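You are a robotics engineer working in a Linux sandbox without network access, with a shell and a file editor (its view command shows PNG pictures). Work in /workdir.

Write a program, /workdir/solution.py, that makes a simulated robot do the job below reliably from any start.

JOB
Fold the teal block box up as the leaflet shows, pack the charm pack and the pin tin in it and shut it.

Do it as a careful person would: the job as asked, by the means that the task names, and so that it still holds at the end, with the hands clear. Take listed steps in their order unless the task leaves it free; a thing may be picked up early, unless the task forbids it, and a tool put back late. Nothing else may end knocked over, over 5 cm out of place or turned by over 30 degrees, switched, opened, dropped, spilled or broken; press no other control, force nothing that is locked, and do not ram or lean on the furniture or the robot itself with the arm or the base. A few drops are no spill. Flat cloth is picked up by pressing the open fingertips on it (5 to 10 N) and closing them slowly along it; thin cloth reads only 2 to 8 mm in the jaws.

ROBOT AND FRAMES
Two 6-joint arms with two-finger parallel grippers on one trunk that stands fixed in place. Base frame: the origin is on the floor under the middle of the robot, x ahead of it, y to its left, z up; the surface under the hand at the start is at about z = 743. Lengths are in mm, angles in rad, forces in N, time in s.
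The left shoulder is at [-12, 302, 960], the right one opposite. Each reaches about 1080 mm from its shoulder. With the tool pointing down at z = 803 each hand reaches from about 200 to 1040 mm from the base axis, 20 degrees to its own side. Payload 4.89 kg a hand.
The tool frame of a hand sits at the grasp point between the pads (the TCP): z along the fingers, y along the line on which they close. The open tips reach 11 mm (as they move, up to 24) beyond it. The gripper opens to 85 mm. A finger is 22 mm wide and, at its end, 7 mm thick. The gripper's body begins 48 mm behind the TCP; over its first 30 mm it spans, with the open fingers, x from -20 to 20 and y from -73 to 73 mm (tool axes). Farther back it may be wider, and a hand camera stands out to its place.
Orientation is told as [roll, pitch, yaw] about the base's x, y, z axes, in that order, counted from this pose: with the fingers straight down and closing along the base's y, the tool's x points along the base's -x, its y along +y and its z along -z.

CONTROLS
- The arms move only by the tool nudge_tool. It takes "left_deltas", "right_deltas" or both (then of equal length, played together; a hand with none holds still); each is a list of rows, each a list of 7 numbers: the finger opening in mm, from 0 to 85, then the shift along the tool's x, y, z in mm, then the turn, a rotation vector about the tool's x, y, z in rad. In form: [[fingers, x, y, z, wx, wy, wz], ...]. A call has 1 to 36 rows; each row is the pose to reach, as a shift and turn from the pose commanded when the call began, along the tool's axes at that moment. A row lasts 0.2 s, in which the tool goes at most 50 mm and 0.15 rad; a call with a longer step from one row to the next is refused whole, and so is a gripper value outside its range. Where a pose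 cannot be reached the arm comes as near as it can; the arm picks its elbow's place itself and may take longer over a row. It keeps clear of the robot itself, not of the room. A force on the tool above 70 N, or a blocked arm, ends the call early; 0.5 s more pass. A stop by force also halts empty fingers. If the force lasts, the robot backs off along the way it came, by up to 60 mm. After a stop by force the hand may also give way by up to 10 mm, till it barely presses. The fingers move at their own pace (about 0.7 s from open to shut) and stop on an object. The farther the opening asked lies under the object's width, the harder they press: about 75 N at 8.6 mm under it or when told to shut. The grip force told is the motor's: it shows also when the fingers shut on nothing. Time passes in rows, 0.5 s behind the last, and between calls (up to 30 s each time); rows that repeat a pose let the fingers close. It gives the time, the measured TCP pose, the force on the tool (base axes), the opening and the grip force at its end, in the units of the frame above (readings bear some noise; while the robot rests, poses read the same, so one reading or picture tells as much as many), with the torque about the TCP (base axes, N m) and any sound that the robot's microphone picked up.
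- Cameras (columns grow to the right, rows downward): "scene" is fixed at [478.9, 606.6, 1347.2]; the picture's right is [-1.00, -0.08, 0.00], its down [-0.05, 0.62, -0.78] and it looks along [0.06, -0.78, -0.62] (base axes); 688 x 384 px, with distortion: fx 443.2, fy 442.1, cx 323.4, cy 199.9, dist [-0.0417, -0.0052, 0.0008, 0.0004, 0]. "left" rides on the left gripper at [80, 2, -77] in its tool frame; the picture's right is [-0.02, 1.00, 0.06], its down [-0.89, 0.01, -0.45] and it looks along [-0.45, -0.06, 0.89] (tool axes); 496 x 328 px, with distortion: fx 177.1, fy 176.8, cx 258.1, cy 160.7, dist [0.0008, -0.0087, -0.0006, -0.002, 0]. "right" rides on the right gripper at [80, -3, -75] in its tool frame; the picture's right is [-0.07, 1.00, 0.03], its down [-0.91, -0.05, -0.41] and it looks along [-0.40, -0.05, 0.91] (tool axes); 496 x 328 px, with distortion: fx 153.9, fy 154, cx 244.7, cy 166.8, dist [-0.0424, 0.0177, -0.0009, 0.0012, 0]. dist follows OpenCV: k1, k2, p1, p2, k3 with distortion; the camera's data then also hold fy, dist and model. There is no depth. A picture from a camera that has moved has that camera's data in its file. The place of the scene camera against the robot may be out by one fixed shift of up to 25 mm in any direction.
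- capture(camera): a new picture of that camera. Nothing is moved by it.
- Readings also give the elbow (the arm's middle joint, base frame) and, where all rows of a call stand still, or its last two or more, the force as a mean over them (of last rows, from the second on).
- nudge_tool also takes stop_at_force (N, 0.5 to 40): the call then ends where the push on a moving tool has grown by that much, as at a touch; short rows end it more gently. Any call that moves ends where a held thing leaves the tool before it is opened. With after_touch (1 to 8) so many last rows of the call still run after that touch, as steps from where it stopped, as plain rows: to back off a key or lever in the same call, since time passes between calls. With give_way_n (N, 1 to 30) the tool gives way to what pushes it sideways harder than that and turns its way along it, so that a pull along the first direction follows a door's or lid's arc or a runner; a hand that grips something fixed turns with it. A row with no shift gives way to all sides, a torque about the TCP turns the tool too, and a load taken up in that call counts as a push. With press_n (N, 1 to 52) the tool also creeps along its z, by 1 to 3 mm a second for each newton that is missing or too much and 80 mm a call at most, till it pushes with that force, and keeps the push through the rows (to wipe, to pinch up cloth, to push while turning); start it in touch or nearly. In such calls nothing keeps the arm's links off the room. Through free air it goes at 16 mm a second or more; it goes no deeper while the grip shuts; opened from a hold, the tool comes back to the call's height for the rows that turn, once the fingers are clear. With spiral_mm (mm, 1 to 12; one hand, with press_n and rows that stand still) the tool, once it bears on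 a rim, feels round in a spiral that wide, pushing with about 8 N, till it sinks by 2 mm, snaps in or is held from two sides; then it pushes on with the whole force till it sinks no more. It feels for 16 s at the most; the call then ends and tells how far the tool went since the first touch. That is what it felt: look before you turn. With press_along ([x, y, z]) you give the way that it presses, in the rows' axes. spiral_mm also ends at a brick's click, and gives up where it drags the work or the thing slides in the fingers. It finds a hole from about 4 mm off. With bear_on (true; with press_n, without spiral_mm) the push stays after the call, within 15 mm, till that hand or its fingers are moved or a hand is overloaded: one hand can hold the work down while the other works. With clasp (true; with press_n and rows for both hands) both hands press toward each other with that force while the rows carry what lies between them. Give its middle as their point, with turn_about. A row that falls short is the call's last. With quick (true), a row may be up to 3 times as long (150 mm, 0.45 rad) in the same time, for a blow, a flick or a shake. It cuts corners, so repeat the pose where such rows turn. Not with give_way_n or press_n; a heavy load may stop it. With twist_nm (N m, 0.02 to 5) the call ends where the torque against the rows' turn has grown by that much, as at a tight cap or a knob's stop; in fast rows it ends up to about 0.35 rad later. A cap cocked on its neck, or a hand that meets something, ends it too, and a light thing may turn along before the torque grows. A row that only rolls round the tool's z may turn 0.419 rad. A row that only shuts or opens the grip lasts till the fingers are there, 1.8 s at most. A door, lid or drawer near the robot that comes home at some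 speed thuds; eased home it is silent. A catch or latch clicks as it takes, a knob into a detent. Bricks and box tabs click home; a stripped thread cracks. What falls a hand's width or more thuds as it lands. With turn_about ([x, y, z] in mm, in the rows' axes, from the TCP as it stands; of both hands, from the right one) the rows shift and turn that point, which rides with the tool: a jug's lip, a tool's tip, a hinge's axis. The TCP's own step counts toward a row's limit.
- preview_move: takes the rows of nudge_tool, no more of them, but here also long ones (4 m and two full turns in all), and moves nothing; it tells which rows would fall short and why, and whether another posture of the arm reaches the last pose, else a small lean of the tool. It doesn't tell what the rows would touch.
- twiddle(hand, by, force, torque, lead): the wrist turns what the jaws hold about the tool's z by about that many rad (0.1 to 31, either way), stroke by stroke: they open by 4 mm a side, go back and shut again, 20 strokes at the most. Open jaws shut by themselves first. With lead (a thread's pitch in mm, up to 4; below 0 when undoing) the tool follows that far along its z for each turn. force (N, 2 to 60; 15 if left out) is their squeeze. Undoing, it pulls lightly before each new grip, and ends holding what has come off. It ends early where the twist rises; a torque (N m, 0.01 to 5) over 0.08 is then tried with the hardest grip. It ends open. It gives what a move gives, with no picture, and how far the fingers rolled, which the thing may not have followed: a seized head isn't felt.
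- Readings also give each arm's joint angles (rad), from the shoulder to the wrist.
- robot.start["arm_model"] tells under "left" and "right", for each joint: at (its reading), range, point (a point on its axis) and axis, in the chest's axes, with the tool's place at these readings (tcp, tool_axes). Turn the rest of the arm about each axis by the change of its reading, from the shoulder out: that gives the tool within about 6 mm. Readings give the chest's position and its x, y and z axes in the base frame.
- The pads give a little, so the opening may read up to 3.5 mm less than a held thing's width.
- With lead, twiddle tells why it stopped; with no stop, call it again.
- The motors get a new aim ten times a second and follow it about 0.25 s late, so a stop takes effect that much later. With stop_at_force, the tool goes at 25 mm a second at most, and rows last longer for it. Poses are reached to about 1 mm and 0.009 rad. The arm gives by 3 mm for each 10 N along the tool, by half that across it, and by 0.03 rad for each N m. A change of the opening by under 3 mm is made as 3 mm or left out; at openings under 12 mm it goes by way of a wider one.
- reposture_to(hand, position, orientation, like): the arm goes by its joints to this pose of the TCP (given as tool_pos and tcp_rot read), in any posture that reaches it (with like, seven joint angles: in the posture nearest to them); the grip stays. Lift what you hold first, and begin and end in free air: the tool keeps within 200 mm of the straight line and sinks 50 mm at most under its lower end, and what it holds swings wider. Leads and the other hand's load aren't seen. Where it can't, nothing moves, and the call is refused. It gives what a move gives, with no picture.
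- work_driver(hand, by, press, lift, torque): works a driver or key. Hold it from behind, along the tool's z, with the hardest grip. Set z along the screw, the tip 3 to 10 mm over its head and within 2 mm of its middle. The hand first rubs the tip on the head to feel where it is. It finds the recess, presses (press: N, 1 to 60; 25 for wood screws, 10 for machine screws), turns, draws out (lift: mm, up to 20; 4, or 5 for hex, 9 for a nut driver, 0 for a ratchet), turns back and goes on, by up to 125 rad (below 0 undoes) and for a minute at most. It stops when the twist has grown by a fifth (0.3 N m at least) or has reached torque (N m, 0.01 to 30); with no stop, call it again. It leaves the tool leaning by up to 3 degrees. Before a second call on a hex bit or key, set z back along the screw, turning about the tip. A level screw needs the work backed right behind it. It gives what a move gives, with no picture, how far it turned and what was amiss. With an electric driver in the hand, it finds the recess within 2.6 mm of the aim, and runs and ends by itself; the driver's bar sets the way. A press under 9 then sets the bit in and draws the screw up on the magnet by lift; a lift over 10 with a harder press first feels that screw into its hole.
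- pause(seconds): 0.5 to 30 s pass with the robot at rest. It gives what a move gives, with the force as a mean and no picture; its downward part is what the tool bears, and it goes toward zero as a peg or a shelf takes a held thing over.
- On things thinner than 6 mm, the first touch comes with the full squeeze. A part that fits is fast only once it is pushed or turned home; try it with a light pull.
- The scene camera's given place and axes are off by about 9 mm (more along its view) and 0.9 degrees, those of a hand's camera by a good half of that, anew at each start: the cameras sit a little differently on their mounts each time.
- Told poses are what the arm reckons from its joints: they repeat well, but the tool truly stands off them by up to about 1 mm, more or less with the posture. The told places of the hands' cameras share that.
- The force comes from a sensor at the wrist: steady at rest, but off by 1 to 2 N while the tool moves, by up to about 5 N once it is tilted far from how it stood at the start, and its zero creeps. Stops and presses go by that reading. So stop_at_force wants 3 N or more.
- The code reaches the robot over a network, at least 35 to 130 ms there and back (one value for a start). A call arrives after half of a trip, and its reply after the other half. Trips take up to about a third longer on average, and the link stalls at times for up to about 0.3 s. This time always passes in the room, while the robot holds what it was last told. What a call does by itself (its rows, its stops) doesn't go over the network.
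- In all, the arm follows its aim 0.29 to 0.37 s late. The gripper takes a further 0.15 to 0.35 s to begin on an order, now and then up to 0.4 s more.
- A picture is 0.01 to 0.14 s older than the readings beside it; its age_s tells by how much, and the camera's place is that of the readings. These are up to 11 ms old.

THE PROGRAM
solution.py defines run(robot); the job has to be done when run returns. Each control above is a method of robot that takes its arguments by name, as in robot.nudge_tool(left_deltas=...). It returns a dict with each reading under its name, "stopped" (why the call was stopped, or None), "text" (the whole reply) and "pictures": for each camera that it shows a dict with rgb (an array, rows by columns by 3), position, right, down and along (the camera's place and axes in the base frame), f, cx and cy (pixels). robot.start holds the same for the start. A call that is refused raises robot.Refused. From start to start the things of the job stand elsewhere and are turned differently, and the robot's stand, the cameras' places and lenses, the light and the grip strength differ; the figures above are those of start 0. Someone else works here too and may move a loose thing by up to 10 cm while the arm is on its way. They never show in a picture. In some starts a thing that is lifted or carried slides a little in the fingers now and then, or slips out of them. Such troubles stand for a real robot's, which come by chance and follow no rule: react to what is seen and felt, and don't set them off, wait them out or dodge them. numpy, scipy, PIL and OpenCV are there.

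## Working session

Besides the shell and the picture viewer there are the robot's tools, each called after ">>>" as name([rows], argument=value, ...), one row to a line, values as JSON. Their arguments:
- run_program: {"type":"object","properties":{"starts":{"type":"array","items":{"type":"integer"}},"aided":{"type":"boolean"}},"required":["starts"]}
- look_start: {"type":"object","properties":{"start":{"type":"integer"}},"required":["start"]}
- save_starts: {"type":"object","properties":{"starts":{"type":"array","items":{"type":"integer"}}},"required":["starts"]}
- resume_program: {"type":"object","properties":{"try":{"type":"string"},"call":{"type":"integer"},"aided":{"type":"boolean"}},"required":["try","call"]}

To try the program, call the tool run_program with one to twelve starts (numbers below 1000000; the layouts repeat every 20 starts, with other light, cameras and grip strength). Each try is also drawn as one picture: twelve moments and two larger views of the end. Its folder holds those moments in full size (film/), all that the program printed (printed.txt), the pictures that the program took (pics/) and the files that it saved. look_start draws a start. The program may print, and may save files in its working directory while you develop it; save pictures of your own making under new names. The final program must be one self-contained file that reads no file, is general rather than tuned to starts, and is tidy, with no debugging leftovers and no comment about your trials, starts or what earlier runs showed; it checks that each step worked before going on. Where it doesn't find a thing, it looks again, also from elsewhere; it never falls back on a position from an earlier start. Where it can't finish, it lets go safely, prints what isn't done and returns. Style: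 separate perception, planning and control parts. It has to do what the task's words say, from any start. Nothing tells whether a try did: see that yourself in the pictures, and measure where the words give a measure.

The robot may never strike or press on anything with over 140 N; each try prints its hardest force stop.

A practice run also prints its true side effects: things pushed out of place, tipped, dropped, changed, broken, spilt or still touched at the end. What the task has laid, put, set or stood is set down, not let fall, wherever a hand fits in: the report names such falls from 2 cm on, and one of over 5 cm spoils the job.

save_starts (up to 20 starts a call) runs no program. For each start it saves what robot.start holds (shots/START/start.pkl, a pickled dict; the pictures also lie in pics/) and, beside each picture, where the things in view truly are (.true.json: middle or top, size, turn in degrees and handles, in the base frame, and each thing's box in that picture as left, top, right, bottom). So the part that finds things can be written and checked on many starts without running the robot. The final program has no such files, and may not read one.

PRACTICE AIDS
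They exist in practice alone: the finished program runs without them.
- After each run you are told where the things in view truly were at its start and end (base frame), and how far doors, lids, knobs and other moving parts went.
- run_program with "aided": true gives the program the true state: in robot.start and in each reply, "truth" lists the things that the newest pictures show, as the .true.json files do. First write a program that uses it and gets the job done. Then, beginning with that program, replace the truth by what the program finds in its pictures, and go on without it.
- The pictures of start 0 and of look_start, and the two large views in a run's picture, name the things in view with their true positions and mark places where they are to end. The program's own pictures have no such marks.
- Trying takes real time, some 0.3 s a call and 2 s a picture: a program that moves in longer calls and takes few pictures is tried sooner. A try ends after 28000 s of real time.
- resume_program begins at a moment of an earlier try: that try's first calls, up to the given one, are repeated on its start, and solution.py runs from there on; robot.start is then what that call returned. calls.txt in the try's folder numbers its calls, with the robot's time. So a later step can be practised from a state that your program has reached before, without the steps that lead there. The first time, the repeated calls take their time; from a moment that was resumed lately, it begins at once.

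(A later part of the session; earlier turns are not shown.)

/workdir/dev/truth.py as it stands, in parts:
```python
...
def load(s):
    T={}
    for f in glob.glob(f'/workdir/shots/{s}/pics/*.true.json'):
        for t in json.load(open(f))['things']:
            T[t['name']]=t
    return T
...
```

```bash
cd /workdir && cat src/e_control.py src/f_job.py
```

```text
# ---------------------------------------------------------------------------------- control

class Rig:
    """Moves the arms, and reads their senses and the cameras."""

    ROWS, ROW_TURN = 36, 0.14
    GIVE = 0.3    # mm for each newton from the side

    def __init__(self, robot):
        self.robot, self.reply = robot, robot.start
        self.arms = {hand: Arm(robot.start, hand) for hand in HANDS}
        self.aims = {hand: self.pose(hand) for hand in HANDS}
        self.mounts = TOLD_MOUNTS
        self.sounds = ''

    def pose(self, hand):
        return read_pose(self.reply, hand)

    def force(self, hand):
        return vec(self.reply[hand + '_force'])

    def views(self, pictures=None):
        pictures = pictures or {name: self.robot.capture(camera=name)['pictures'][name] for name in CAMERAS}
        return [View(name, picture, self.mounts.values[CAMERAS.index(name)],
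                     np.vstack([self.arms[hand].balls(self.pose(hand), hand != name) for hand in HANDS]))
                for name, picture in pictures.items()]

    def resync(self, hand):
        """Takes the measured pose for the commanded one, as after a stop or once a hand is free."""
        self.aims[hand] = self.pose(hand)._replace(width=self.aims[hand].width)

    def row(self, hand, pose):
        start = self.aims[hand]
        return vec(pose.width, (pose.origin - start.origin) @ start.axes, turn_between(start.axes, pose.axes)).tolist()

    def play(self, tracks, **options):
        """Plays tracks of equal length, a pose to a row. Gives why they were stopped, or None."""
        for first in range(0, min(map(len, tracks.values())), self.ROWS):
            parts = {hand: track[first:first + self.ROWS] for hand, track in tracks.items()}
            rows = {hand + '_deltas': [self.row(hand, pose) for pose in part] for hand, part in parts.items()}
            try:
                self.reply = self.robot.nudge_tool(**rows, **options)
            except self.robot.Refused as refusal:
                raise StepFailed(f'a move was refused: {refusal}')
            self.sounds += self.reply.get('heard') or ''
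            self.aims.update({hand: part[-1] for hand, part in parts.items()})
            if self.reply['stopped']:
                for hand in parts:
                    self.resync(hand)
                return self.reply['stopped']
        return None

    def lines(self, hand, poses, step):
        """A track of straight lines through the poses, at most step to a row."""
        track = [self.aims[hand]]
        for goal in poses:
            start = track[-1]
            shift, twist = goal.origin - start.origin, turn_between(start.axes, goal.axes)
            count = int(max(np.linalg.norm(shift) / step, np.linalg.norm(twist) / self.ROW_TURN)) + 1
            track += [Pose(start.origin + share * shift, start.axes @ turn(np.degrees(share * twist)), goal.width)
                      for share in np.arange(1, count + 1) / count]
        return track[1:]

    def run_tracks(self, tracks):
        stopped = self.play(tracks)
        if stopped:
            raise StepFailed(stopped)

    def move(self, hand, poses, step=40.0):
        self.run_tracks({hand: self.lines(hand, poses, step)})

    def feel(self, hand, poses, force, step=5.0):
        """Moves slowly till the push on the hand has grown by force. Gives whether it has."""
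        return bool(self.play({hand: self.lines(hand, poses, step)}, stop_at_force=force))

    def press_down(self, hand, force, shift=0.0, **options):
        down = (-UP @ self.aims[hand].axes).tolist()
        self.play({hand: [shifted(self.aims[hand], shift)] * 4}, press_n=force, press_along=down, **options)
        self.resync(hand)

    def bear_down(self, hand, force):
        """Presses straight down and stays so. Gives the force that the hand has taken up."""
        free = self.force(hand)
        self.press_down(hand, force, bear_on=True)
        self.press_down(hand, force, (self.force(hand) - free) * (self.GIVE, self.GIVE, 0), bear_on=True)
        return (self.force(hand) - free)[2]

    def rise(self, hand, by):
        self.move(hand, [shifted(self.aims[hand], UP * by)] * 2)
        self.resync(hand)

    def set_width(self, hand, width):
        """Opens or shuts the fingers; card that gives way between them may cut a call short."""
        for _ in range(3):
            if not self.play({hand: [self.aims[hand]._replace(width=width)]}):
                break

    def grip_lightly(self, hand, size):
        """Shuts the fingers in small steps till they press on a thing of about this size."""
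        for width in np.arange(size + 7, size - 18, -3.05):
            self.set_width(hand, width)
            if self.is_gripping(hand):
                return True
        return False

    def is_gripping(self, hand):
        return self.reply[hand + '_grip_force'] > 8 and self.reply[hand + '_width'] > 1.5


# ---------------------------------------------------------------------------------- the job

BENCH = vec(600, 0, 750)
TRIES = 3
HEIGHTS_OFF_BOARD = (-2.0, 0.8, -4.0)    # for the fingers' end, where the card overhangs the board


class Job:
    """The steps of the job, with what is known of the box as they go."""

    def __init__(self, robot):
        self.rig = Rig(robot)
        self.box = Box.flat(*BENCH, 0)
        self.planner = Planner(self.rig.arms, Frame(BENCH, np.eye(3)))
        self.pinning = None

    def steps(self):
        sides = ((-1, 'left'), (1, 'right'))
        yield 'find the blank', self.survey
        for su, side in sides:
            yield f'fold up the {side} side', partial(self.fold_side, su)
        for (sv, end), (su, side) in product(((1, 'back'), (-1, 'front')), sides):
            yield f'fold in the {side} {end} ear', partial(self.fold_ear, ('ear', su, sv))
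        yield 'roll the front wall over and lock it', self.roll_front_wall
        yield 'fold up the back wall', self.fold_back_wall
        for su, side in sides:
            yield f'fold the {side} wing of the lid', partial(self.fold_wing, su)
        yield 'fold the flap of the lid', partial(self.fold_flap, 100, 55)
        yield 'pack the first of the two items', self.pack_next
        yield 'pack the second item', self.pack_next
        yield 'shut the box', self.shut

    # ------------------------------------------------------------------ looking

    def survey(self):
        """Finds the blank, the board and its height, and how the cameras sit on their mounts."""
        views = self.rig.views()
        box = find_box(views, Box.flat(*BENCH, 0), 550, range(0, 360, 3))
        if box is None:
            self.travel(self.planner.lookouts(BENCH + 120 * UP, 0))
            raise StepFailed('the blank is not seen')
        self.box = fit_box(views, box, dict(x=20, y=20, z=10, yaw=5), TOLD_MOUNTS, WIDE_RADII).box
        self.planner.board = find_board(views, self.box)
        views = []
        for roll in (-1.5, 1.5):
            self.travel(self.planner.lookouts(self.box.frame()((0, 70, 0)), roll))
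            views += self.rig.views()
        fit = fit_box(views, self.box, dict(x=10, y=10, z=8, yaw=3), TOLD_MOUNTS, WIDE_RADII)
        if fit.match < 0.8:
            raise StepFailed('the pictures of the blank do not agree')
        self.box = fit.box
        self.box = fit.box.changed({'z': self.feel_bottom() - CARD})
        self.box, self.rig.mounts, _ = fit_box(views, self.box, dict(x=5, y=5, yaw=2), TOLD_MOUNTS, WIDE_RADII)
        self.planner.board = find_board(views, self.box)
        for kind in (PACK, TIN):
            self.look_for(kind, views, self.planner.board.origin, BOARD_REACH)

    def feel_bottom(self):
        """The height of the card in the middle of the bottom."""
        middle = self.box.frame()((0, 0, CARD + tip_length(0)))
        hand = min(HANDS, key=lambda hand: np.linalg.norm(self.rig.arms[hand].base - middle))
        hover = self.planner.above(hand, middle + UP * HOVER, 0.5)
        self.travel({hand: hover, OTHER[hand]: self.planner.park(OTHER[hand])})
        self.rig.move(hand, [shifted(hover, UP * (12 - HOVER))] * 2, step=25)
        touched = self.rig.feel(hand, [shifted(hover, UP * (-12 - HOVER))], 3, step=1.5)
        height = tip_of(self.rig.aims[hand])[2]
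        self.rig.rise(hand, HOVER)
        if not touched:
            raise StepFailed('the blank is not felt')
        return height

    def observe(self, panel=None, angles=()):
        """Updates the box from new pictures. One panel may be at any of some angles."""
        views = self.rig.views()
        fit = track_box(views, self.box, self.rig.mounts, panel, angles)
        if fit.match < 0.45:
            raise StepFailed('the box does not look as it should')
        self.box = fit.box
        return views

    def look_for(self, kind, views, middle, reach):
        item = find_item(views, kind, middle, reach)
        if item:
            self.planner.items[kind] = item
        return item

    # ------------------------------------------------------------------ moving about the box

    def in_room(self, poses):
        return [placed(self.box.frame(), pose) for pose in poses]

    def move(self, hand, poses, step=40.0):
        self.rig.move(hand, self.in_room(poses), step)

    def feel(self, hand, poses, force, step=5.0):
        return self.rig.feel(hand, self.in_room(poses), force, step)

    def tip(self, hand):
        return self.box.frame().local(tip_of(self.rig.pose(hand)))

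    def force(self, hand):
        return self.rig.force(hand) @ self.box.frame().axes

    def travel(self, goals):
        for tracks in self.planner.routes(self.rig.aims, goals, self.box):
            self.rig.run_tracks({hand: track + track[-1:] for hand, track in tracks.items()})

    def unpin(self):
        hand, self.pinning = self.pinning, None
        if hand:
            self.rig.rise(hand, HOVER + 8)

    def get_ready(self, strokes, shape=None):
        """Brings one hand over the start of the best stroke and pins the card with the other."""
        for _ in range(TRIES):
            before = self.box.frame()
            _, hand, stroke, pin = self.planner.choose(self.box.changed(shape or {}), strokes, self.rig.aims, self.pinning)
            goals = {hand: placed(before, stroke.poses()[0])}
            if pin is None:
                self.travel(goals)
                return hand, stroke
            self.unpin()
            self.travel({**goals, OTHER[hand]: placed(before, shifted(pin, UP * HOVER))})
            self.observe()
            if np.linalg.norm(self.box.frame().origin - before.origin) < 15:
                self.pin(OTHER[hand], pin)
                self.box = self.box.changed(shape or {})
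                return hand, stroke
        raise StepFailed('the box keeps moving')

    def pin(self, hand, pose):
        self.move(hand, [shifted(pose, UP * 3)], step=22)
        self.pinning = hand
        if self.rig.bear_down(hand, 36) < 18:
            raise StepFailed('the card is not pinned')

    def withdraw(self):
        """Takes both hands up off the box."""
        self.pinning = None
        for hand in HANDS:
            if self.rig.is_gripping(hand):
                self.rig.set_width(hand, min(OPEN, self.rig.pose(hand).width + 20))
            self.rig.rise(hand, max(10, HOVER + 10 - self.tip(hand)[2]))

    # ------------------------------------------------------------------ folding

    def lift_edge(self, hand, stroke):
        """Presses the fingers' back against a flat panel's edge and drags it up, so that it stays ajar."""
        for height in HEIGHTS_OFF_BOARD:
            self.move(hand, [stroke.at(stroke.length + 6, 4)] * 2, step=25)
            free = self.force(hand)
            if self.feel(hand, [stroke.at(stroke.length + 6, -3)], 3, step=1):
                height = self.tip(hand)[2] - stroke.floor
            else:
                self.move(hand, [stroke.at(stroke.length + 6, height)])
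            radius, push = stroke.length + 0.5, 0.0
            while push < 10 and radius > stroke.length - 14:
                radius -= min(3.5, (13 - push) * 0.45)
                self.move(hand, stroke.lift(radius, height)[:1], step=4)
                push = (self.force(hand) - free) @ stroke.outward
            self.move(hand, stroke.lift(radius, height)[1:])
            push = (self.force(hand) - free) @ stroke.outward
            self.move(hand, [stroke.at(stroke.length + 10, 35)])
            if push > 3:
                return
        raise StepFailed('the edge of the card does not come up')

    def crease(self, strokes, force, expected, shape=None):
        """Folds a panel over and lets it spring back. Gives the angle at which it rests."""
        hand, stroke = self.get_ready(strokes, shape)
        if self.box[stroke.panel] < 20:
            self.lift_edge(hand, stroke)
        self.move(hand, stroke.get_under(), step=25)
        self.move(hand, stroke.fold(), step=12)
        if force:
            self.rig.press_down(hand, force)
        self.move(hand, stroke.ease() + stroke.poses()[:1] * 2)
        self.rig.resync(hand)
        self.box = self.box.changed(expected)
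        self.observe(stroke.panel, range(0, 101, 10))
        return self.box[stroke.panel]

    def fold_side(self, su):
        strokes = crease_strokes(('side', su), SIDE_EDGE - SIDE_U, 168, (-42, 42, -65, 65))
        if self.crease(strokes, 40, {('side', su): 85, ('ear', su, 1): -36, ('ear', su, -1): -36}) < 68:
            raise StepFailed('the side does not stand up')

    def fold_wing(self, su):
        strokes = crease_strokes(('wing', su), WING_EDGE - WING_U, 185, (255, 215))
        if self.crease(strokes, 14, {('wing', su): 92}, LID_DOWN) < 80:
            raise StepFailed('the wing does not stand up')

    def fold_flap(self, angle, rest):
        strokes = crease_strokes('flap', FLAP_EDGE - FLAP_V, angle, (0, -35, 35))
        if self.crease(strokes, 0, {'flap': rest}, LID_DOWN) < rest - 18:
            raise StepFailed('the flap does not stand up')

    def fold_ear(self, panel):
        hand, stroke = self.get_ready(ear_strokes(panel, self.box))
        self.move(hand, stroke.sweep(), step=25)
        self.rig.set_width(hand, stroke.GAP)
        self.rig.set_width(hand, stroke.WIDTH)
        self.move(hand, stroke.leave() + stroke.leave()[-1:], step=20)
        self.box = self.box.changed({panel: 90})
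        self.observe(panel, range(-40, 91, 10))
        if self.box[panel] < 60:
            raise StepFailed('the ear still stands out')

    def roll_front_wall(self):
        hand, stroke = self.get_ready(roll_strokes())
        if self.box['front'] < 20:
            self.lift_edge(hand, stroke.opener)
        self.move(hand, stroke.get_under(), step=25)
        self.move(hand, stroke.raising(), step=14)
        self.rig.sounds = ''
        self.move(hand, stroke.rolling(), step=8)
        self.move(hand, stroke.leave() + [stroke.over_top(RIM + 5)], step=20)
        self.rig.press_down(hand, 28)
        self.rig.rise(hand, HOVER - RIM + 10)
        self.box = self.box.changed(TRAY)
        self.observe()

    def fold_back_wall(self):
        """Swings the back wall up by the lid's flap, and lays the lid down again for its wings."""
        if self.box['flap'] < 20:
            self.fold_flap(72, 38)
        hand, stroke = self.get_ready(swing_strokes())
        self.move(hand, [stroke.at(0, stroke.WIDTH, 40), stroke.at(0, stroke.WIDTH)], step=20)
        self.rig.set_width(hand, 0.0)
        if not self.rig.is_gripping(hand):
            raise StepFailed('the flap is not between the fingers')
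        self.move(hand, stroke.swing(), step=30)
        self.move(hand, stroke.swing()[::-1], step=30)
        self.rig.set_width(hand, stroke.WIDTH)
        self.move(hand, [shifted(stroke.hover(), UP * 40)] * 2, step=20)
        self.box = self.box.changed({'back': 5})
        self.observe('back', range(0, 50, 6))

    def pack_next(self):
        raise StepFailed('todo')

    def shut(self):
        raise StepFailed('todo')


def attempt(job, step):
    """Does a step, anew if need be. Gives why it failed, or None."""
    for _ in range(TRIES):
        try:
            return step()
        except StepFailed as failure:
            reason = failure
        with suppress(StepFailed):
            job.withdraw()
    return reason


def run(robot):
    job = Job(robot)
    steps = list(job.steps())
    for index, (name, step) in enumerate(steps):
        reason = attempt(job, step)
        if reason:
            print(f'Could not {name}: {reason}.')
            print('Not done: ' + '; '.join(name for name, _ in steps[index:]) + '.')
            return
    print('The box is folded, packed and shut.')
```

```bash
cd /workdir && cat src/c_percept.py && cat dev/dbg.py dev/build.py dev/x1.py
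```

```text
# ---------------------------------------------------------------------------------- perception

def read_pose(reply, hand):
    axes = Rotation.from_euler('xyz', reply[hand + '_tcp_rot']).as_matrix() @ TOOL_AT_ZERO
    return Pose(vec(reply[hand + '_tool_pos']), axes, float(np.clip(reply[hand + '_width'], 0, OPEN)))


class View:
    """An undistorted picture, with its camera and the pixels that the robot doesn't hide."""

    NEAREST = 25.0

    def __init__(self, name, picture, mount, robot_balls):
        self.name = name
        self.lens = np.array([[picture['f'], 0, picture['cx']],
                              [0, picture.get('fy', picture['f']), picture['cy']], [0, 0, 1]])
        self.told = Frame(vec(picture['position']), Rotation.from_matrix(
            np.c_[picture['right'], picture['down'], picture['along']]).as_matrix())
        self.remount(mount)
        rgb = np.ascontiguousarray(picture['rgb'], np.float32)
        self.shape = rgb.shape[:2]
        maps = cv2.initUndistortRectifyMap(self.lens, vec(picture.get('dist', np.zeros(5))), None,
                                           self.lens, self.shape[::-1], cv2.CV_32FC1)
        self.rgb = cv2.GaussianBlur(cv2.remap(rgb, *maps, cv2.INTER_LINEAR), (0, 0), 0.7)
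        covered = cv2.remap(np.ones(self.shape, np.float32), *maps, cv2.INTER_LINEAR) > 0.99
        self.clear = covered & ~self.hidden_by(robot_balls)
        red, green, blue = cv2.split(self.rgb)
        self.tealness = green - red
        self.teal = (self.tealness > 0.2 * (green + red) + 3) & (blue < 1.7 * green) & (blue > 0.6 * green)

    def remount(self, mount):
        """Corrects the camera's told place by a shift and a turn in its own axes."""
        self.camera = self.told.then(Frame(mount[:3], turn(mount[3:])))

    @cached_property
    def colours(self):
        """Red, green and blue without the picture's colour cast; most of the bench is grey."""
        pixels = self.rgb[self.clear & ~self.teal] + 1
        tints = pixels / pixels.mean(1, keepdims=True)
        return cv2.split(self.rgb / np.median(np.vstack([np.ones(3), tints[np.ptp(tints, axis=1) < 0.3]]), axis=0))

    def rays(self, pixels):
        flat = (np.asarray(pixels, float) - self.lens[:2, 2]) / np.diag(self.lens)[:2]
        return unit(at_height(flat, 1.0)) @ self.camera.axes.T

    def hidden_by(self, balls):
        rows, columns = np.mgrid[1.5:self.shape[0]:4, 1.5:self.shape[1]:4]
        offsets = balls[:, :3] - self.camera.origin
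        reach = np.sqrt(np.maximum(1, (offsets ** 2).sum(1) - (balls[:, 3] + 4) ** 2))
        hit = (self.rays(np.c_[columns.ravel(), rows.ravel()]) @ offsets.T > reach).any(1)
        hit = cv2.dilate(np.uint8(hit.reshape(rows.shape)), np.ones((3, 3), np.uint8))
        return cv2.resize(hit, self.shape[::-1], interpolation=cv2.INTER_NEAREST) > 0

    def project(self, points):
        """Pixels of points in the room; those behind the camera land far outside the picture."""
        local = self.camera.local(points)
        depth = local[..., 2:]
        pixels = local[..., :2] / np.maximum(depth, 1) * np.diag(self.lens)[:2] + self.lens[:2, 2]
        return np.where(depth > self.NEAREST - 1, pixels, -1e4)

    def on_plane(self, pixels, z):
        rays = self.rays(pixels)
        return self.camera.origin + rays * ((z - self.camera.origin[2]) / np.minimum(rays[:, 2:], -1e-3))

    def sample(self, image, pixels):
        """An image's values at an array of pixels, and zero outside it."""
        pixels = np.float32(np.clip(pixels, -99, 9999))
        grid = pixels.reshape(len(pixels), -1, 2)
        return cv2.remap(np.float32(image), grid, None, cv2.INTER_LINEAR).reshape(pixels.shape[:-1])

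    def render(self, polygons):
        """The pixels that flat polygons in the room cover."""
        mask = np.zeros(self.shape, np.uint8)
        for polygon in polygons:
            depth = self.camera.local(polygon)[:, 2] - self.NEAREST
            kept = []
            for a, b, da, db in zip(polygon, np.roll(polygon, -1, axis=0), depth, np.roll(depth, -1)):
                kept += [a] * int(da > 0) + ([a + (b - a) * da / (da - db)] if da * db < 0 else [])
            if kept:
                cv2.fillPoly(mask, [np.int32(self.project(np.array(kept)) * 8)], 1, shift=3)
        return mask

    def face_heights(self, frames):
        """For each panel, the height in the flat blank of the face that is turned to the camera."""
        return {name: CARD * (frames[name].local(self.camera.origin)[2] > CARD / 2) for name in PANELS}

    def silhouette(self, box):
        frames = box.placements()
        heights = self.face_heights(frames)
        mask = self.render(frames[name](at_height(PANELS[name].outline, heights[name])) for name in PANELS)
        return cv2.morphologyEx(mask, cv2.MORPH_CLOSE, np.ones((3, 3), np.uint8)) > 0


def mismatch(views, box):
    """The area (in pixels at 1 mm each) over which the box's silhouette and the teal pixels differ."""
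    total = 0.0
    for view in views:
        scale = min(2.0, np.linalg.norm(view.camera.origin - box.frame().origin) / view.lens[0, 0])
        total += scale ** 2 * np.count_nonzero((view.silhouette(box) ^ view.teal) & view.clear)
    return total


def search_plane(views, images, shape, middle, reach, yaws, cell):
    """Slides and turns a flat shape about a point of a level plane, on which the images are averaged.

    The shape is a list of (polygon, sign), painted in turn. Its score is the mean value under its
    positive part less that under its negative part. Gives the best x, y, yaw and score.
    """
    half = int(max(np.linalg.norm(polygon, axis=1).max() for polygon, _ in shape) / cell) + 2
    slide = int(reach / cell)
    steps = cell * np.arange(-slide - half, slide + half + 1)
    points = middle + np.stack(np.meshgrid(steps, steps, [0]), axis=-1)[:, :, 0]
    votes, weight = 0, 1e-3
    for view, image in zip(views, images):
        pixels = view.project(points)
        seen = view.sample(view.clear, pixels)
        votes, weight = votes + seen * view.sample(image, pixels), weight + seen
    evidence = cv2.GaussianBlur(np.float32(votes / weight), (0, 0), 2.5 / cell)
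    results = []
    for yaw in yaws:
        signs = np.zeros((2 * half + 1,) * 2, np.float32)
        for polygon, sign in shape:
            cells = polygon @ turn(UP * yaw)[:2, :2].T / cell + half
            cv2.fillPoly(signs, [np.int32(np.round(cells * 8))], sign, shift=3)
        kernel = np.float32((signs > 0) / np.sum(signs > 0) - (signs < 0) / max(1, np.sum(signs < 0)))
        _, score, _, place = cv2.minMaxLoc(cv2.matchTemplate(evidence, kernel, cv2.TM_CCORR))
        results.append((*(middle[:2] + cell * (vec(place) - slide)), yaw, score))
    return max(results, key=lambda result: result[-1])


def find_box(views, box, reach, yaws):
    """The rough place of the box in its present shape, or None."""
    frames = box.changed({'x': 0, 'y': 0, 'yaw': 0}).placements()
    shape = [(frames[name](at_height(panel.outline, 0))[:, :2], 1) for name, panel in PANELS.items()]
    x, y, yaw, score = search_plane(views, [2.0 * view.teal - 1 for view in views], shape,
                                    box.frame().origin, reach, yaws, 6.0)
    return box.changed({'x': x, 'y': y, 'yaw': yaw}) if score > 0.5 else None


def find_board(views, box):
    """The frame of the board, from its purple edge: x runs across it, away from the robot."""
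    purple = [(blue > 1.2 * green + 3) & (red > 1.03 * green) for red, green, blue in (view.colours for view in views)]
    rim = [(SQUARE * BOARD_HALF, 1), (SQUARE * (BOARD_HALF - 12), 0)]
    x, y, yaw, score = search_plane(views, purple, rim, box.frame().origin, 180, box['yaw'] + np.arange(-45, 46), 6.0)
    if score < 0.1:
        x, y, yaw = box['x'], box['y'], box['yaw']
    return Frame(vec(x, y, box['z']), turn(UP * (yaw if cos(yaw) > 0 else yaw + 180)))


def item_pixels(view, kind):
    red, green, blue = view.colours
    if kind is TIN:
        return (green > 1.7 * blue + 4) & (red > 0.95 * green) & (red < 1.55 * green)
    return (red > 1.18 * green + 3) & (green < 1.35 * blue) & (blue < 1.15 * green)


def item_shape(kind):
    """The coloured part of an item's top, and its surround."""
    if kind is TIN:
        return [(CIRCLE * 0.8 * kind.size, -1), (CIRCLE * 0.5 * kind.size, 1)]
    return [(SQUARE * 0.72 * kind.size, -1), (SQUARE * 0.5 * kind.size, 1), (SQUARE * (0.19, 0.55) * kind.size, -1)]


def find_item(views, kind, middle, reach):
    """An item that lies within reach of a point of the board's plane, or None."""
    images, shape = [item_pixels(view, kind) for view in views], item_shape(kind)
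    z = middle[2] + kind.height * (0.55 if kind is TIN else 1)
    x, y, yaw, _ = search_plane(views, images, shape, vec(middle[:2], z), reach,
                                [0] if kind is TIN else range(0, 180, 12), 4.0)
    sightings = []
    for view, image in zip(views, images):
        *place, score = search_plane([view], [image], shape, vec(x, y, z), 20,
                                     [0] if kind is TIN else yaw + np.arange(-14, 15, 2), 1.5)
        ray = vec(x, y, z) - view.camera.origin
        blur = ray @ ray / max(1, -ray[2]) / view.lens[0, 0]
        sightings += [(blur - 6 * score, place)] * (score > 0.42)
    if not sightings:
        return None
    x, y, yaw = min(sightings)[1]
    return Item(kind, vec(x, y, middle[2]), yaw)


class EdgeMatch:
    """The points of the box's silhouette in one view, each matched with the nearest teal edge."""

    def __init__(self, view, box, radius):
        self.view = view
        frames = box.placements()
        heights = view.face_heights(frames)
        self.flat = {name: at_height(EDGES[name][0], heights[name]) for name in PANELS}
        self.kept = slice(None)
        points = self.points(frames)
        outward = np.vstack([at_height(EDGES[name][1], 0) @ frames[name].axes.T for name in PANELS])
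        sideways = np.vstack([np.cross(UP, at_height(EDGES[name][1], 0)) @ frames[name].axes.T for name in PANELS])
        pixels = view.project(points)
        normals = unit((view.project(points + sideways) - pixels)[:, ::-1] * (1, -1) + 1e-9)
        normals *= np.sign(((view.project(points + outward) - pixels) * normals).sum(1))[:, None]
        scale = np.maximum(view.camera.local(points)[:, 2], 1) / view.lens[0, 0]

        def along(image, offsets):
            return view.sample(image, pixels[:, None] + normals[:, None] * np.asarray(offsets)[..., None])

        model = view.silhouette(box)
        visible = ((along(model, [2.5, 4.5]) < 0.3).all(1) & (along(model, [-2, -4]) > 0.7).all(1)
                   & (along(view.clear, [-4, 0, 4]) > 0.99).all(1))
        offsets = np.arange(-40, 40.1, 0.5)
        teal = along(view.teal, offsets) > 0.5
        middles = offsets[:-1] + 0.25
        distance = np.where(teal[:, :-1] & ~teal[:, 1:], np.abs(middles), np.inf)
        shift = middles[distance.argmin(1)]
        window = np.arange(-3.5, 3.6, 0.5)
        for _ in range(2):
            profile = along(view.tealness, shift[:, None] + window)
            inside, outside = profile[:, :2].mean(1), profile[:, -2:].mean(1)
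            share = np.clip((profile - outside[:, None]) / np.maximum(inside - outside, 1)[:, None], 0, 1)
            shift += np.clip(share.mean(1) - 0.5, -0.2, 0.2) * len(window) * 0.5
        self.kept = (visible & (distance.min(1) < 2 + radius / scale) & (inside - outside > 8)
                     & (along(view.clear, shift[:, None] + 3)[:, 0] > 0.99))
        self.expected = int(visible.sum())
        self.normals, self.scale = normals[self.kept], scale[self.kept]
        self.found = (pixels + normals * shift[:, None])[self.kept]

    def points(self, frames):
        return np.vstack([frames[name](self.flat[name]) for name in PANELS])[self.kept]

    def errors(self, frames):
        """How far the model's points lie from their edges, in units of the expected scatter."""
        pixels = ((self.view.project(self.points(frames)) - self.found) * self.normals).sum(1)
        return pixels / np.hypot(0.4, 0.6 / self.scale)


Mounts = namedtuple('Mounts', 'values spread')
Fit = namedtuple('Fit', 'box mounts match')

WIDE_RADII = (25, 18, 12, 8, 5, 3, 3)
TOLD_MOUNTS = Mounts(np.zeros((3, 6)), np.diag(np.repeat((5, 0.5, 5, 0.5, 15, 1), 3)))


def fit_box(views, box, freedom, mounts, radii=(14, 8, 5, 3, 3)):
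    """Fits the box, and the cameras' seats on their mounts, to the teal edges in some views.

    freedom gives the expected error of each value of the box that may change, and the columns of
    the mounts' spread are their independent errors. The match is the share of edges that fit.
    """
    count = len(freedom)
    prior = vec([box[key] for key in freedom], mounts.values.ravel())
    spread = block_diag(np.diag(list(freedom.values())), mounts.spread)

    def apply(offset):
        values = prior + spread @ offset
        seats = values[count:].reshape(-1, 6)
        for view in views:
            view.remount(seats[CAMERAS.index(view.name)])
        return box.changed(dict(zip(freedom, values))), seats

    def errors(offset):
        frames = apply(offset)[0].placements()
        return np.hstack([match.errors(frames) for match in matches])

    offset, identity = np.zeros(len(prior)), np.eye(len(prior))
    for radius in radii:
        state = apply(offset)[0]
        matches = [EdgeMatch(view, state, radius) for view in views]
        residual = errors(offset)
        slopes = np.column_stack([(errors(offset + 0.01 * row) - residual) / 0.01 for row in identity])
        step = np.zeros(len(prior))
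        for _ in range(6):
            weights = 0.25 / (1 + ((residual + slopes @ step) / (0.5 * radius)) ** 2)
            certainty = slopes.T * weights @ slopes + identity
            step = -np.linalg.solve(certainty, slopes.T * weights @ residual + offset)
        offset = offset + step
    match = np.count_nonzero(np.abs(errors(offset)) < 2.5) / max(40, sum(match.expected for match in matches))
    variance = (spread @ np.linalg.solve(certainty, spread.T))[count:, count:] + (0.12 * TOLD_MOUNTS.spread) ** 2
    state, seats = apply(offset)
    return Fit(state, Mounts(seats, np.linalg.cholesky(variance)), match)


def track_box(views, box, mounts, panel, angles):
    """Fits a box that is about as expected, but may have been moved or have a panel at another angle."""
    def fitted(box, *radii):
        folded = {name: 6.0 for name in PANELS if box[name]}
        return fit_box(views, box, {'x': 6.0, 'y': 6.0, 'yaw': 2.5, **folded}, mounts, *radii)

    fit = fitted(box)
    if fit.match < 0.7:
        found = find_box(views, box, 160, box['yaw'] + np.arange(-60, 61, 3)) or box
        fit = max(fit, fitted(found, WIDE_RADII), key=lambda fit: fit.match)
    if panel:
        rival = min((fit.box.changed({panel: angle}) for angle in angles), key=partial(mismatch, views))
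        if mismatch(views, rival) < mismatch(views, fit.box) - 400:
            fit = fitted(rival)
    return fit




# ======== development wrapper
import pickle, base64, time as _time, traceback
np.set_printoptions(suppress=True, precision=1, linewidth=200)
_NAMES = {'front': 'front wall', 'top': 'wall top', 'inner': 'inner wall', 'back': 'back wall', 'lid': 'lid', 'flap': 'lid flap'}
for _su, _s in ((-1, 'left'), (1, 'right')):
    _NAMES['side', _su] = _s + ' side'; _NAMES['wing', _su] = _s + ' lid wing'
    _NAMES['ear', _su, 1] = _s + ' back ear'; _NAMES['ear', _su, -1] = _s + ' front ear'
_LOG = []
def log(*a): _LOG.append(' '.join(str(x) for x in a))
def _things(rep):
    t = rep.get('truth') or []
    if isinstance(t, dict):
        return {x['name']: x for v in t.values() for x in (v['things'] if isinstance(v, dict) else v if isinstance(v, list) else [])}
    return {x['name']: x for x in t}
def _short(n): return ''.join(w[0] for w in n.split())
def _angles(T): return {k: T['teal block box ' + n]['now'] for k, n in _NAMES.items() if 'now' in T.get('teal block box ' + n, {})}
def _true_place(T):
    piv = {'back wall': (0, 86.5), 'front wall': (0, -86.5), 'left side': (-81.5, 0), 'right side': (81.5, 0)}
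    A = [(0, 0)]; b = T['teal block box']; B = [b['centre'][:2]]
    for n, uv in piv.items():
        if 'teal block box ' + n in T: A.append(uv); B.append(T['teal block box ' + n]['pivot'][:2])
    A = np.array(A, float); B = np.array(B); a = A - A.mean(0); c = B - B.mean(0)
    th = np.degrees(np.arctan2((a[:, 0] * c[:, 1] - a[:, 1] * c[:, 0]).sum(), (a * c).sum()))
    return vec(B.mean(0) - turn(UP * th)[:2, :2] @ A.mean(0), b['foot_top_z'][0]), th
class Spy:
    def __init__(s, robot, first):
        s.r = robot; s.start = robot.start; s.Refused = robot.Refused; s.n = first; s.T = _things(robot.start); s.job = None; s.prev = {}
    def capture(s, **k):
        s.n += 1; r = s.r.capture(**k); s.T = _things(r) or s.T; return r
    def pause(s, **k):
        s.n += 1; return s.r.pause(**k)
    def nudge_tool(s, **k):
        s.n += 1; r = s.r.nudge_tool(**k); s.T = _things(r); j = s.job; fr = j.box.frame(); o = []
        for h in HANDS:
            if h + '_deltas' in k:
                row = k[h + '_deltas'][-1]; a = j.rig.aims[h]; p = read_pose(r, h)
                o += [h[0] + str(len(k[h + '_deltas'])), fr.local(tip_of(p)), 'lag%.1f' % np.linalg.norm(a.origin + a.axes @ row[1:4] - p.origin), 'F', vec(r[h + '_force']) @ fr.axes] + (['w%.1f/%.0f g%.0f' % (p.width, row[0], r[h + '_grip_force'])] if p.width > 1 else [])
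        A = _angles(s.T); ch = ['%s=%.0f' % (_short(_NAMES[n]), a) for n, a in A.items() if abs(a - s.prev.get(n, 0)) > 1.5]
        s.prev.update({n: a for n, a in A.items() if abs(a - s.prev.get(n, 0)) > 1.5}); tilt = s.T.get('teal block box', {}).get('tilt') or 0
        log('  ', s.n, 't%.0f' % r['time_s'], *o, *ch, 'tilt%s' % tilt if tilt > 1 else '', r.get('heard') or '', (r['stopped'] or '').replace('the force on the tool changed by as much as was asked', 'FELT;').split(';')[0][11:90])
        return r
def _report(job, tag):
    T = job.rig.robot.T; b = job.box; o = [tag]
    if 'teal block box' in T:
        p, th = _true_place(T); o += ['err', -b.frame().local(p), '%.1f' % ((b['yaw'] - th + 180) % 360 - 180)]
    else: o += [b.frame().origin, '%.1f' % b['yaw']]
    A = _angles(T)
    o += ['%s %.0f%s' % (_short(n), b[k], '/%.0f' % A[k] if k in A else '') for k, n in _NAMES.items() if (abs(b[k] - A[k]) > 3 if k in A else b[k] and not A)]
    for k, it in job.planner.items.items():
        if k.name in T and 'item' in tag: o += [k.name[:3], it.foot[:2] - T[k.name]['centre'][:2]]
    log(*o)
_track = track_box
def track_box(views, box, *a, **k):
    t = _time.process_time(); f = _track(views, box, *a, **k); log('   match %.2f cpu %.1f' % (f.match, _time.process_time() - t)); return f
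_observe = Job.observe
def _obs(self, *a, **k):
    _SEEN.append((self.rig.robot.n, dict(self.box), a, {x: y for x, y in self.rig.reply.items() if x not in ('pictures', 'truth', 'text')}, tuple(self.rig.mounts)))
    try: return _observe(self, *a, **k)
    finally: _report(self, '   OBS %d' % self.rig.robot.n); _TRUE[self.rig.robot.n] = self.rig.robot.T
Job.observe = _obs; _SEEN = []; _TRUE = {}
def _dump(j):
    return dict(box=dict(j.box), board=tuple(j.planner.board), items=[(k.name, it.foot, it.yaw) for k, it in j.planner.items.items()], pinning=j.pinning, mounts=tuple(j.rig.mounts), aims={h: tuple(p) for h, p in j.rig.aims.items()},
                start={k: j.rig.robot.start[k] for k in ('arm_model', 'chest position')})
def run(robot):
    st = pickle.loads(base64.b64decode(RESUME)) if RESUME else None
    spy = Spy(robot, st['call'] if st else 0)
    if st: spy.start = {**st['start'], **robot.start}
    job = spy.job = Job(spy); states = {}
    if st:
        job.box = Box(st['box']); job.planner.board = Frame(*st['board']); job.pinning = st['pinning']; job.rig.mounts = Mounts(*st['mounts']); job.rig.aims = {h: Pose(*p) for h, p in st['aims'].items()}
        for n, f, y in st['items']: k = PACK if n == PACK.name else TIN; job.planner.items[k] = Item(k, f, y)
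        if st.get('sync'): job.rig.aims = {h: job.rig.pose(h)._replace(width=job.rig.pose(h).width * (job.rig.pose(h).width > 4)) for h in HANDS}
    done = []; t0 = _time.time()
    try:
        for i, (name, step) in enumerate(job.steps()):
            if st and i < st['step']: continue
            if i and CHECKPOINTS:
                job.rig.reply = spy.pause(seconds=0.5); states[i] = dict(_dump(job), call=spy.n, step=i)
            if i > LAST: break
            log('STEP', i, name, 'call', spy.n)
            def logged(step=step):
                try: return step()
                except StepFailed as e: log('FAILED', e); print('step', i, 'failed:', str(e)[:100]); raise
            reason = attempt(job, logged); _report(job, 'END item' if i == 0 else 'END')
            if reason: print('GAVE UP', name); break
        else: print('ALL DONE')
    except Exception: print(traceback.format_exc()[-900:])
    finally:
        print('t=%.0f calls=%d real=%.0f' % (job.rig.reply['time_s'], spy.n, _time.time() - t0))
        open('log.txt', 'w').write('\n'.join(_LOG) + '\n'); pickle.dump(dict(states=states, seen=_SEEN, true=_TRUE, start=_dump(job)['start']), open('states.pkl', 'wb'))
"""build.py [final] [last=N] [from=runs_folder:step] [extra=file] [nocp]"""
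import sys, glob, pickle, base64
o=dict(a.split('=') if '=' in a else (a,1) for a in sys.argv[1:])
s=''.join(open(f).read() for f in sorted(glob.glob('/workdir/src/*.py')))
if 'final' not in o:
    res=None
    if 'from' in o:
        t,k=o['from'].split(':'); t=glob.glob(f'/workdir/runs/{t}*')[0]; st=pickle.load(open(t+'/states.pkl','rb'))['states'][int(k)]
        if 'call' in o: st['call']=int(o['call']); st['sync']=1
        res=base64.b64encode(pickle.dumps(st)); print('resume',t.split('/')[-1],'call',st['call'])
    s+=open('/workdir/dev/dbg.py').read()+f"RESUME={res!r}\nLAST={o.get('last',99)}\nCHECKPOINTS={'nocp' not in o}\n"
    if 'extra' in o: s+=open('/workdir/dev/'+o['extra']).read()
compile(s,'solution.py','exec'); open('/workdir/solution.py','w').write(s)
def _roll(self):
    hand, stroke = 'right', RollOver(0, 0, 0); self.pinning = 'left'
    self.rig.robot.capture(camera='right')
    self.move(hand, stroke.rolling()[1:7], step=8)
    for p in ((-46, 16), (-52, 18), (-57, 21), (-61, 21), (-65, 20), (-65, 14)):
        self.move(hand, [stroke.edge_at(p, 0)], step=5)
    self.rig.robot.capture(camera='right')
    for p in stroke.leave() + [stroke.over_top(RIM + 7)]: self.move(hand, [p], step=20)
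    self.rig.press_down(hand, 28); self.rig.rise(hand, 60)
    self.box = self.box.changed(TRAY); self.observe()
Job.roll_front_wall = _roll
```

```bash
cd /workdir; cat dev/e26.py | head -120; ls runs | tail -8
```

```text
def run(robot):
    g = X(robot); h = 'left'; g.w = {'left': 0, 'right': 0}
    def rep(tag, h): print(tag, g.tip(h)[1:], g.F(h)[1:], ' '.join(a for a in angles(g.last).split(' ') if a[:2] not in ('fw', 'iw', 'ls', 'rs') and 'fe' not in a), g.last.get('heard', ''))
    g.path('right', (0, -81, 60), step=3); g.sync('right'); rep('ease', 'right')
    R = ori(90, 0, 20)
    g.path(h, (0, 112, 43), step=4); rep('Boff', h)
    g.path(h, (0, 112, 110), dict(p=(0, -20, 110), R=R), (0, -20, 92)); robot.capture(camera='left'); robot.capture(camera='scene')
    g.path(h, (0, -22, 78), step=4); rep('down', h)
    g.path('right', (0, -130, 66), step=8); rep('Foff', h)
    for z in (70, 62, 55, 50):
        g.path(h, (0, -24, z), step=4); rep('down', h)
    for z in (58, 64, 72, 90, 140):
        g.path(h, (0, -24, z), step=4 if z < 100 else 20); rep('up', h)
    robot.capture(camera='left'); robot.capture(camera='scene'); robot.capture(camera='right'); g.last = robot.pause(seconds=10); rep('later', h)
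031_start2
032_start2
034_start2
035_start2
036_start2
037_start2
038_start2
039_start2
```

```bash
cd /workdir && cat runs/039_start2/log.txt | cut -c1-170; cat dev/e14.py; cut -c1-200 runs/017_start2/printed.txt | head -30; cut -c1-200 runs/016_start2/printed.txt | tail -22
```

```text
STEP 7 roll the front wall over and lock it call 150
   152 t215 r13 [  1.5 -48.9  16.8] lag2.6 F [-0.7  2.4  2.6] fw=90 wt=98 iw=57 ls=90 lbe=89 lfe=90 rs=90 rbe=98 rfe=90   
   153 t216 r2 [  1.3 -53.   16.1] lag4.0 F [2.5 7.6 1.4] iw=63   
   154 t217 r2 [  1.2 -54.1  16.5] lag8.5 F [ 3.  18.8 -3.5] wt=93 iw=68   
   155 t219 r2 [  0.9 -62.2  17.6] lag6.4 F [ 2.5 12.9 -6.6] wt=73 iw=99   
   156 t220 r1 [  1.1 -66.5  18.1] lag6.0 F [ 1.9 12.7 -5.3] wt=70 iw=109   
   157 t220 r1 [  1.1 -66.7  18.1] lag9.2 F [ 3.5 23.7 -4.2]   
   158 t222 r2 [  1.  -67.   18.1] lag9.7 F [ 1.4 22.7  6.7]   
   160 t222 r1 [  0.5 -59.8  16. ] lag1.6 F [-0.1  0.4 -0.6]   
   161 t224 r3 [  0.3 -60.2  72.8] lag1.5 F [-0.3  0.6 -0.8]   
   162 t225 r2 [  0.6 -81.7  72.7] lag1.7 F [-0.5  0.9 -0.8]   
   163 t226 r1 [  0.8 -81.5  61.8] lag1.7 F [-0.3  0.8 -0.6]   
   164 t228 r4 [  0.7 -81.   57.7] lag5.6 F [-6.6  0.1 26.5]   
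   165 t229 r3 [  0.4 -81.1 104.6] lag13.1 F [-0.1  0.4 -1.1]   
   match 0.99 cpu 0.2
   OBS 168 err [-0.2 -0.1 -1.1] -0.2 wt 87/70 iw 93/109 lbe 92/89 rbe 92/98
END err [-0.2 -0.1 -1.1] -0.2 wt 87/70 iw 93/109 lbe 92/89 rbe 92/98
def run(robot):
    g = X(robot); h = 'right'
    keys = set(robot.start)
    def rep(tag, h): print(tag, g.tip(h), g.F(h), g.last[h + '_width'], angles(g.last), {k: g.last[k] for k in g.last if k not in keys and 'force' not in k and 'press' not in k}, [l for l in g.last['text'].split('\n') if 'click' in l or 'sound' in l] or '')
    g.path('left', (0, 120, 110), (0, 220, 110))
    g.path(h, dict(p=(0, -83, 90), w=0), (0, -83, 90), (0, -83, 62)); rep('above', h)
    for z in (54, 50, 46, 42):
        g.path(h, (0, -83, z), step=3); rep('z', h)
    g.path(h, (0, -83, 90)); rep('free', h)
    robot.capture(camera='right'); robot.capture(camera='left');  g.last = robot.pause(seconds=.5); rep('free', h)
above [  0.1 -83.2  62.3] [-0.1  0.4  0. ] 0.0 fw=90 iw=109 lbe=77 lfe=90 ls=89 rbe=81 rfe=90 rs=90 wt=70 box [621.0, 2.0, 746.0] 4.0 0 {"right joints allow a turn about the tool's z of": [4.363, -1.5
z [  0.1 -83.   57.3] [-1.8 -0.2  7.4] 0.0 fw=90 iw=108 lbe=77 lfe=90 ls=88 rbe=81 rfe=90 rs=88 wt=71 box [621.0, 2.0, 746.0] 4.0 0 {"right joints allow a turn about the tool's z of": [4.363, -1.571]}
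z [  0.1 -82.2  56.2] [-3.6  0.4 13.3] 0.0 fw=90 iw=99 lbe=77 lfe=90 ls=89 rbe=81 rfe=90 rs=89 wt=80 box [621.0, 2.0, 746.0] 4.0 0 {"right joints allow a turn about the tool's z of": [4.363, -1.571], 
z [  0.1 -82.2  56. ] [-7.   0.9 21.7] 0.0 fw=90 iw=98 lbe=77 lfe=90 ls=89 rbe=81 rfe=90 rs=89 wt=81 box [621.0, 2.0, 746.0] 4.0 0 {"right joints allow a turn about the tool's z of": [4.363, -1.571]} 
z [  0.3 -82.   55.4] [-8.8  0.9 28.2] 0.0 fw=90 iw=93 lbe=77 lfe=90 ls=89 rbe=81 rfe=90 rs=89 wt=86 box [621.0, 2.0, 746.0] 4.0 0 {"right joints allow a turn about the tool's z of": [4.363, -1.571]} 
free [  0.4 -83.2  90.2] [ 0.2  1.1 -0.6] 0.0 fw=90 iw=93 lbe=77 lfe=90 ls=89 rbe=81 rfe=90 rs=89 wt=86 box [621.0, 2.0, 746.0] 4.0 0 {"right joints allow a turn about the tool's z of": [4.363, -1.571
free [  0.4 -83.2  90.1] [-0.   1.  -0.9] 0.0 fw=90 iw=93 lfe=90 ls=89 rfe=90 rs=89 wt=86 box [621.0, 2.0, 746.0] 4.0 0 {} 
left_still pressing with: 30
left_wrist_torque: [-0.07, 0.07, -0.14]
left_width: 50.5
left_grip_force: 0.0
left_joint angles: [0.279, 0.62, 0.0, 1.752, 2.389, 1.576, -1.197]
left_elbow: [295.2, 344.9, 1306.1]
right_tool_pos: [633.6, -34.3, 792.3]
right_tcp_rot: [-0.019, -0.019, 1.674]
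right_force: [-7.7, 32.1, 17.6]
right_mean force: [-7.02, 31.72, 17.81]
right_wrist_torque: [-0.36, -0.12, -0.06]
right_width: 8.7
right_grip_force: 11.2
right_joint angles: [0.391, 0.7, 0.0, 1.574, 2.297, 1.557, -1.281]
right_elbow: [311.0, -308.9, 1284.9]
right joints allow a turn about the tool's z of: [4.363, -1.745]
chest position: [-1.0, 0.5, 960.0]
chest axes: [[1.0, 0.0, 0.0012], [0.0, 1.0, -0.0006], [-0.0012, 0.0006, 1.0]]
stops so far: 2, the hardest at 81 N
free [  0.4 -84.1  89.8] [-0.   0.8 -0.8] 24.5 fw=90 iw=109 lbe=77 lfe=90 ls=89 rbe=81 rfe=90 rs=90 wt=70 box [621.0, 2.0, 746.0] 4.0 0 
STOP stopped in row 2 (left hand): the held thing left the tool; the commanded p
free [-2.5 84.  70.5] [-0.1  0.5 -0.6] 48.0 fw=90 iw=109 lbe=77 lfe=90 ls=89 rbe=81 rfe=90 rs=90 wt=70 box [621.0, 2.0, 746.0] 4.0 0 
```

```bash
cd /workdir && python3 -c "
import pickle
d=pickle.load(open('runs/039_start2/states.pkl','rb'))
T=list(d['true'].values())[-1]
for k in T:
    if 'wall' in k or k=='teal block box': print(T[k])
"; ls runs/039_start2/pics runs/037_start2/pics | grep png | tr '\n' ' '; grep -n "" runs/017_start2/printed.txt | cut -c190-420
```

```text
{'name': 'teal block box', 'centre': [629.0, 39.0, 746.0], 'size': [163.0, 173.0, 3.0], 'yaw': 6.0, 'tilt': 0, 'foot_top_z': [745.0, 748.0]}
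{'name': 'teal block box wall top', 'centre': [638.0, -44.0, 800.0], 'moves': 'turns', 'axis': [-0.99, -0.11, 0.0], 'pivot': [638.0, -47.0, 799.0], 'now': 69.5, 'shut_open': [90.0, 0.0]}
{'name': 'teal block box back wall', 'centre': [617.0, 152.0, 746.0], 'moves': 'turns', 'axis': [0.99, 0.11, 0.0], 'pivot': [620.0, 125.0, 746.0], 'now': 0.3, 'shut_open': [90.0, 0.0]}
{'name': 'teal block box inner wall', 'centre': [637.0, -40.0, 775.0], 'handles': [[637.0, -40.0, 757.0]], 'moves': 'turns', 'axis': [-0.99, -0.11, 0.0], 'pivot': [638.0, -41.0, 801.0], 'now': 109.0, 'shut_open': [90.0, 0.0]}
{'name': 'teal block box front wall', 'centre': [638.0, -47.0, 773.0], 'moves': 'turns', 'axis': [-0.99, -0.11, 0.0], 'pivot': [638.0, -47.0, 746.0], 'now': 89.8, 'shut_open': [90.0, 0.0]}
024_left.png 025_right.png 026_scene.png 043_left.png 044_right.png 045_scene.png 061_left.png 063_right.png 064_scene.png 069_left.png 070_right.png 071_scene.png 082_left.png 083_right.png 084_scene.png 090_left.png 091_right.png 092_scene.png 102_left.png 103_right.png 104_scene.png 108_left.png 109_right.png 110_scene.png 120_left.png 121_right.png 122_scene.png 128_left.png 129_right.png 130_scene.png 139_left.png 140_right.png 141_scene.png 145_left.png 146_right.png 147_scene.png 159_left.png 160_right.png 161_scene.png 170_left.png 171_right.png 172_scene.png 179_left.png 180_right.png 181_scene.png 181_right.png 190_right.png 197_left.png 198_right.png 199_scene.png  [4.363, -1.571]} 
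363, -1.571]} 
63, -1.571], 'heard': 'click, click'} ['heard: click, click']
63, -1.571]} 
63, -1.571]} 
4.363, -1.571]} 
```

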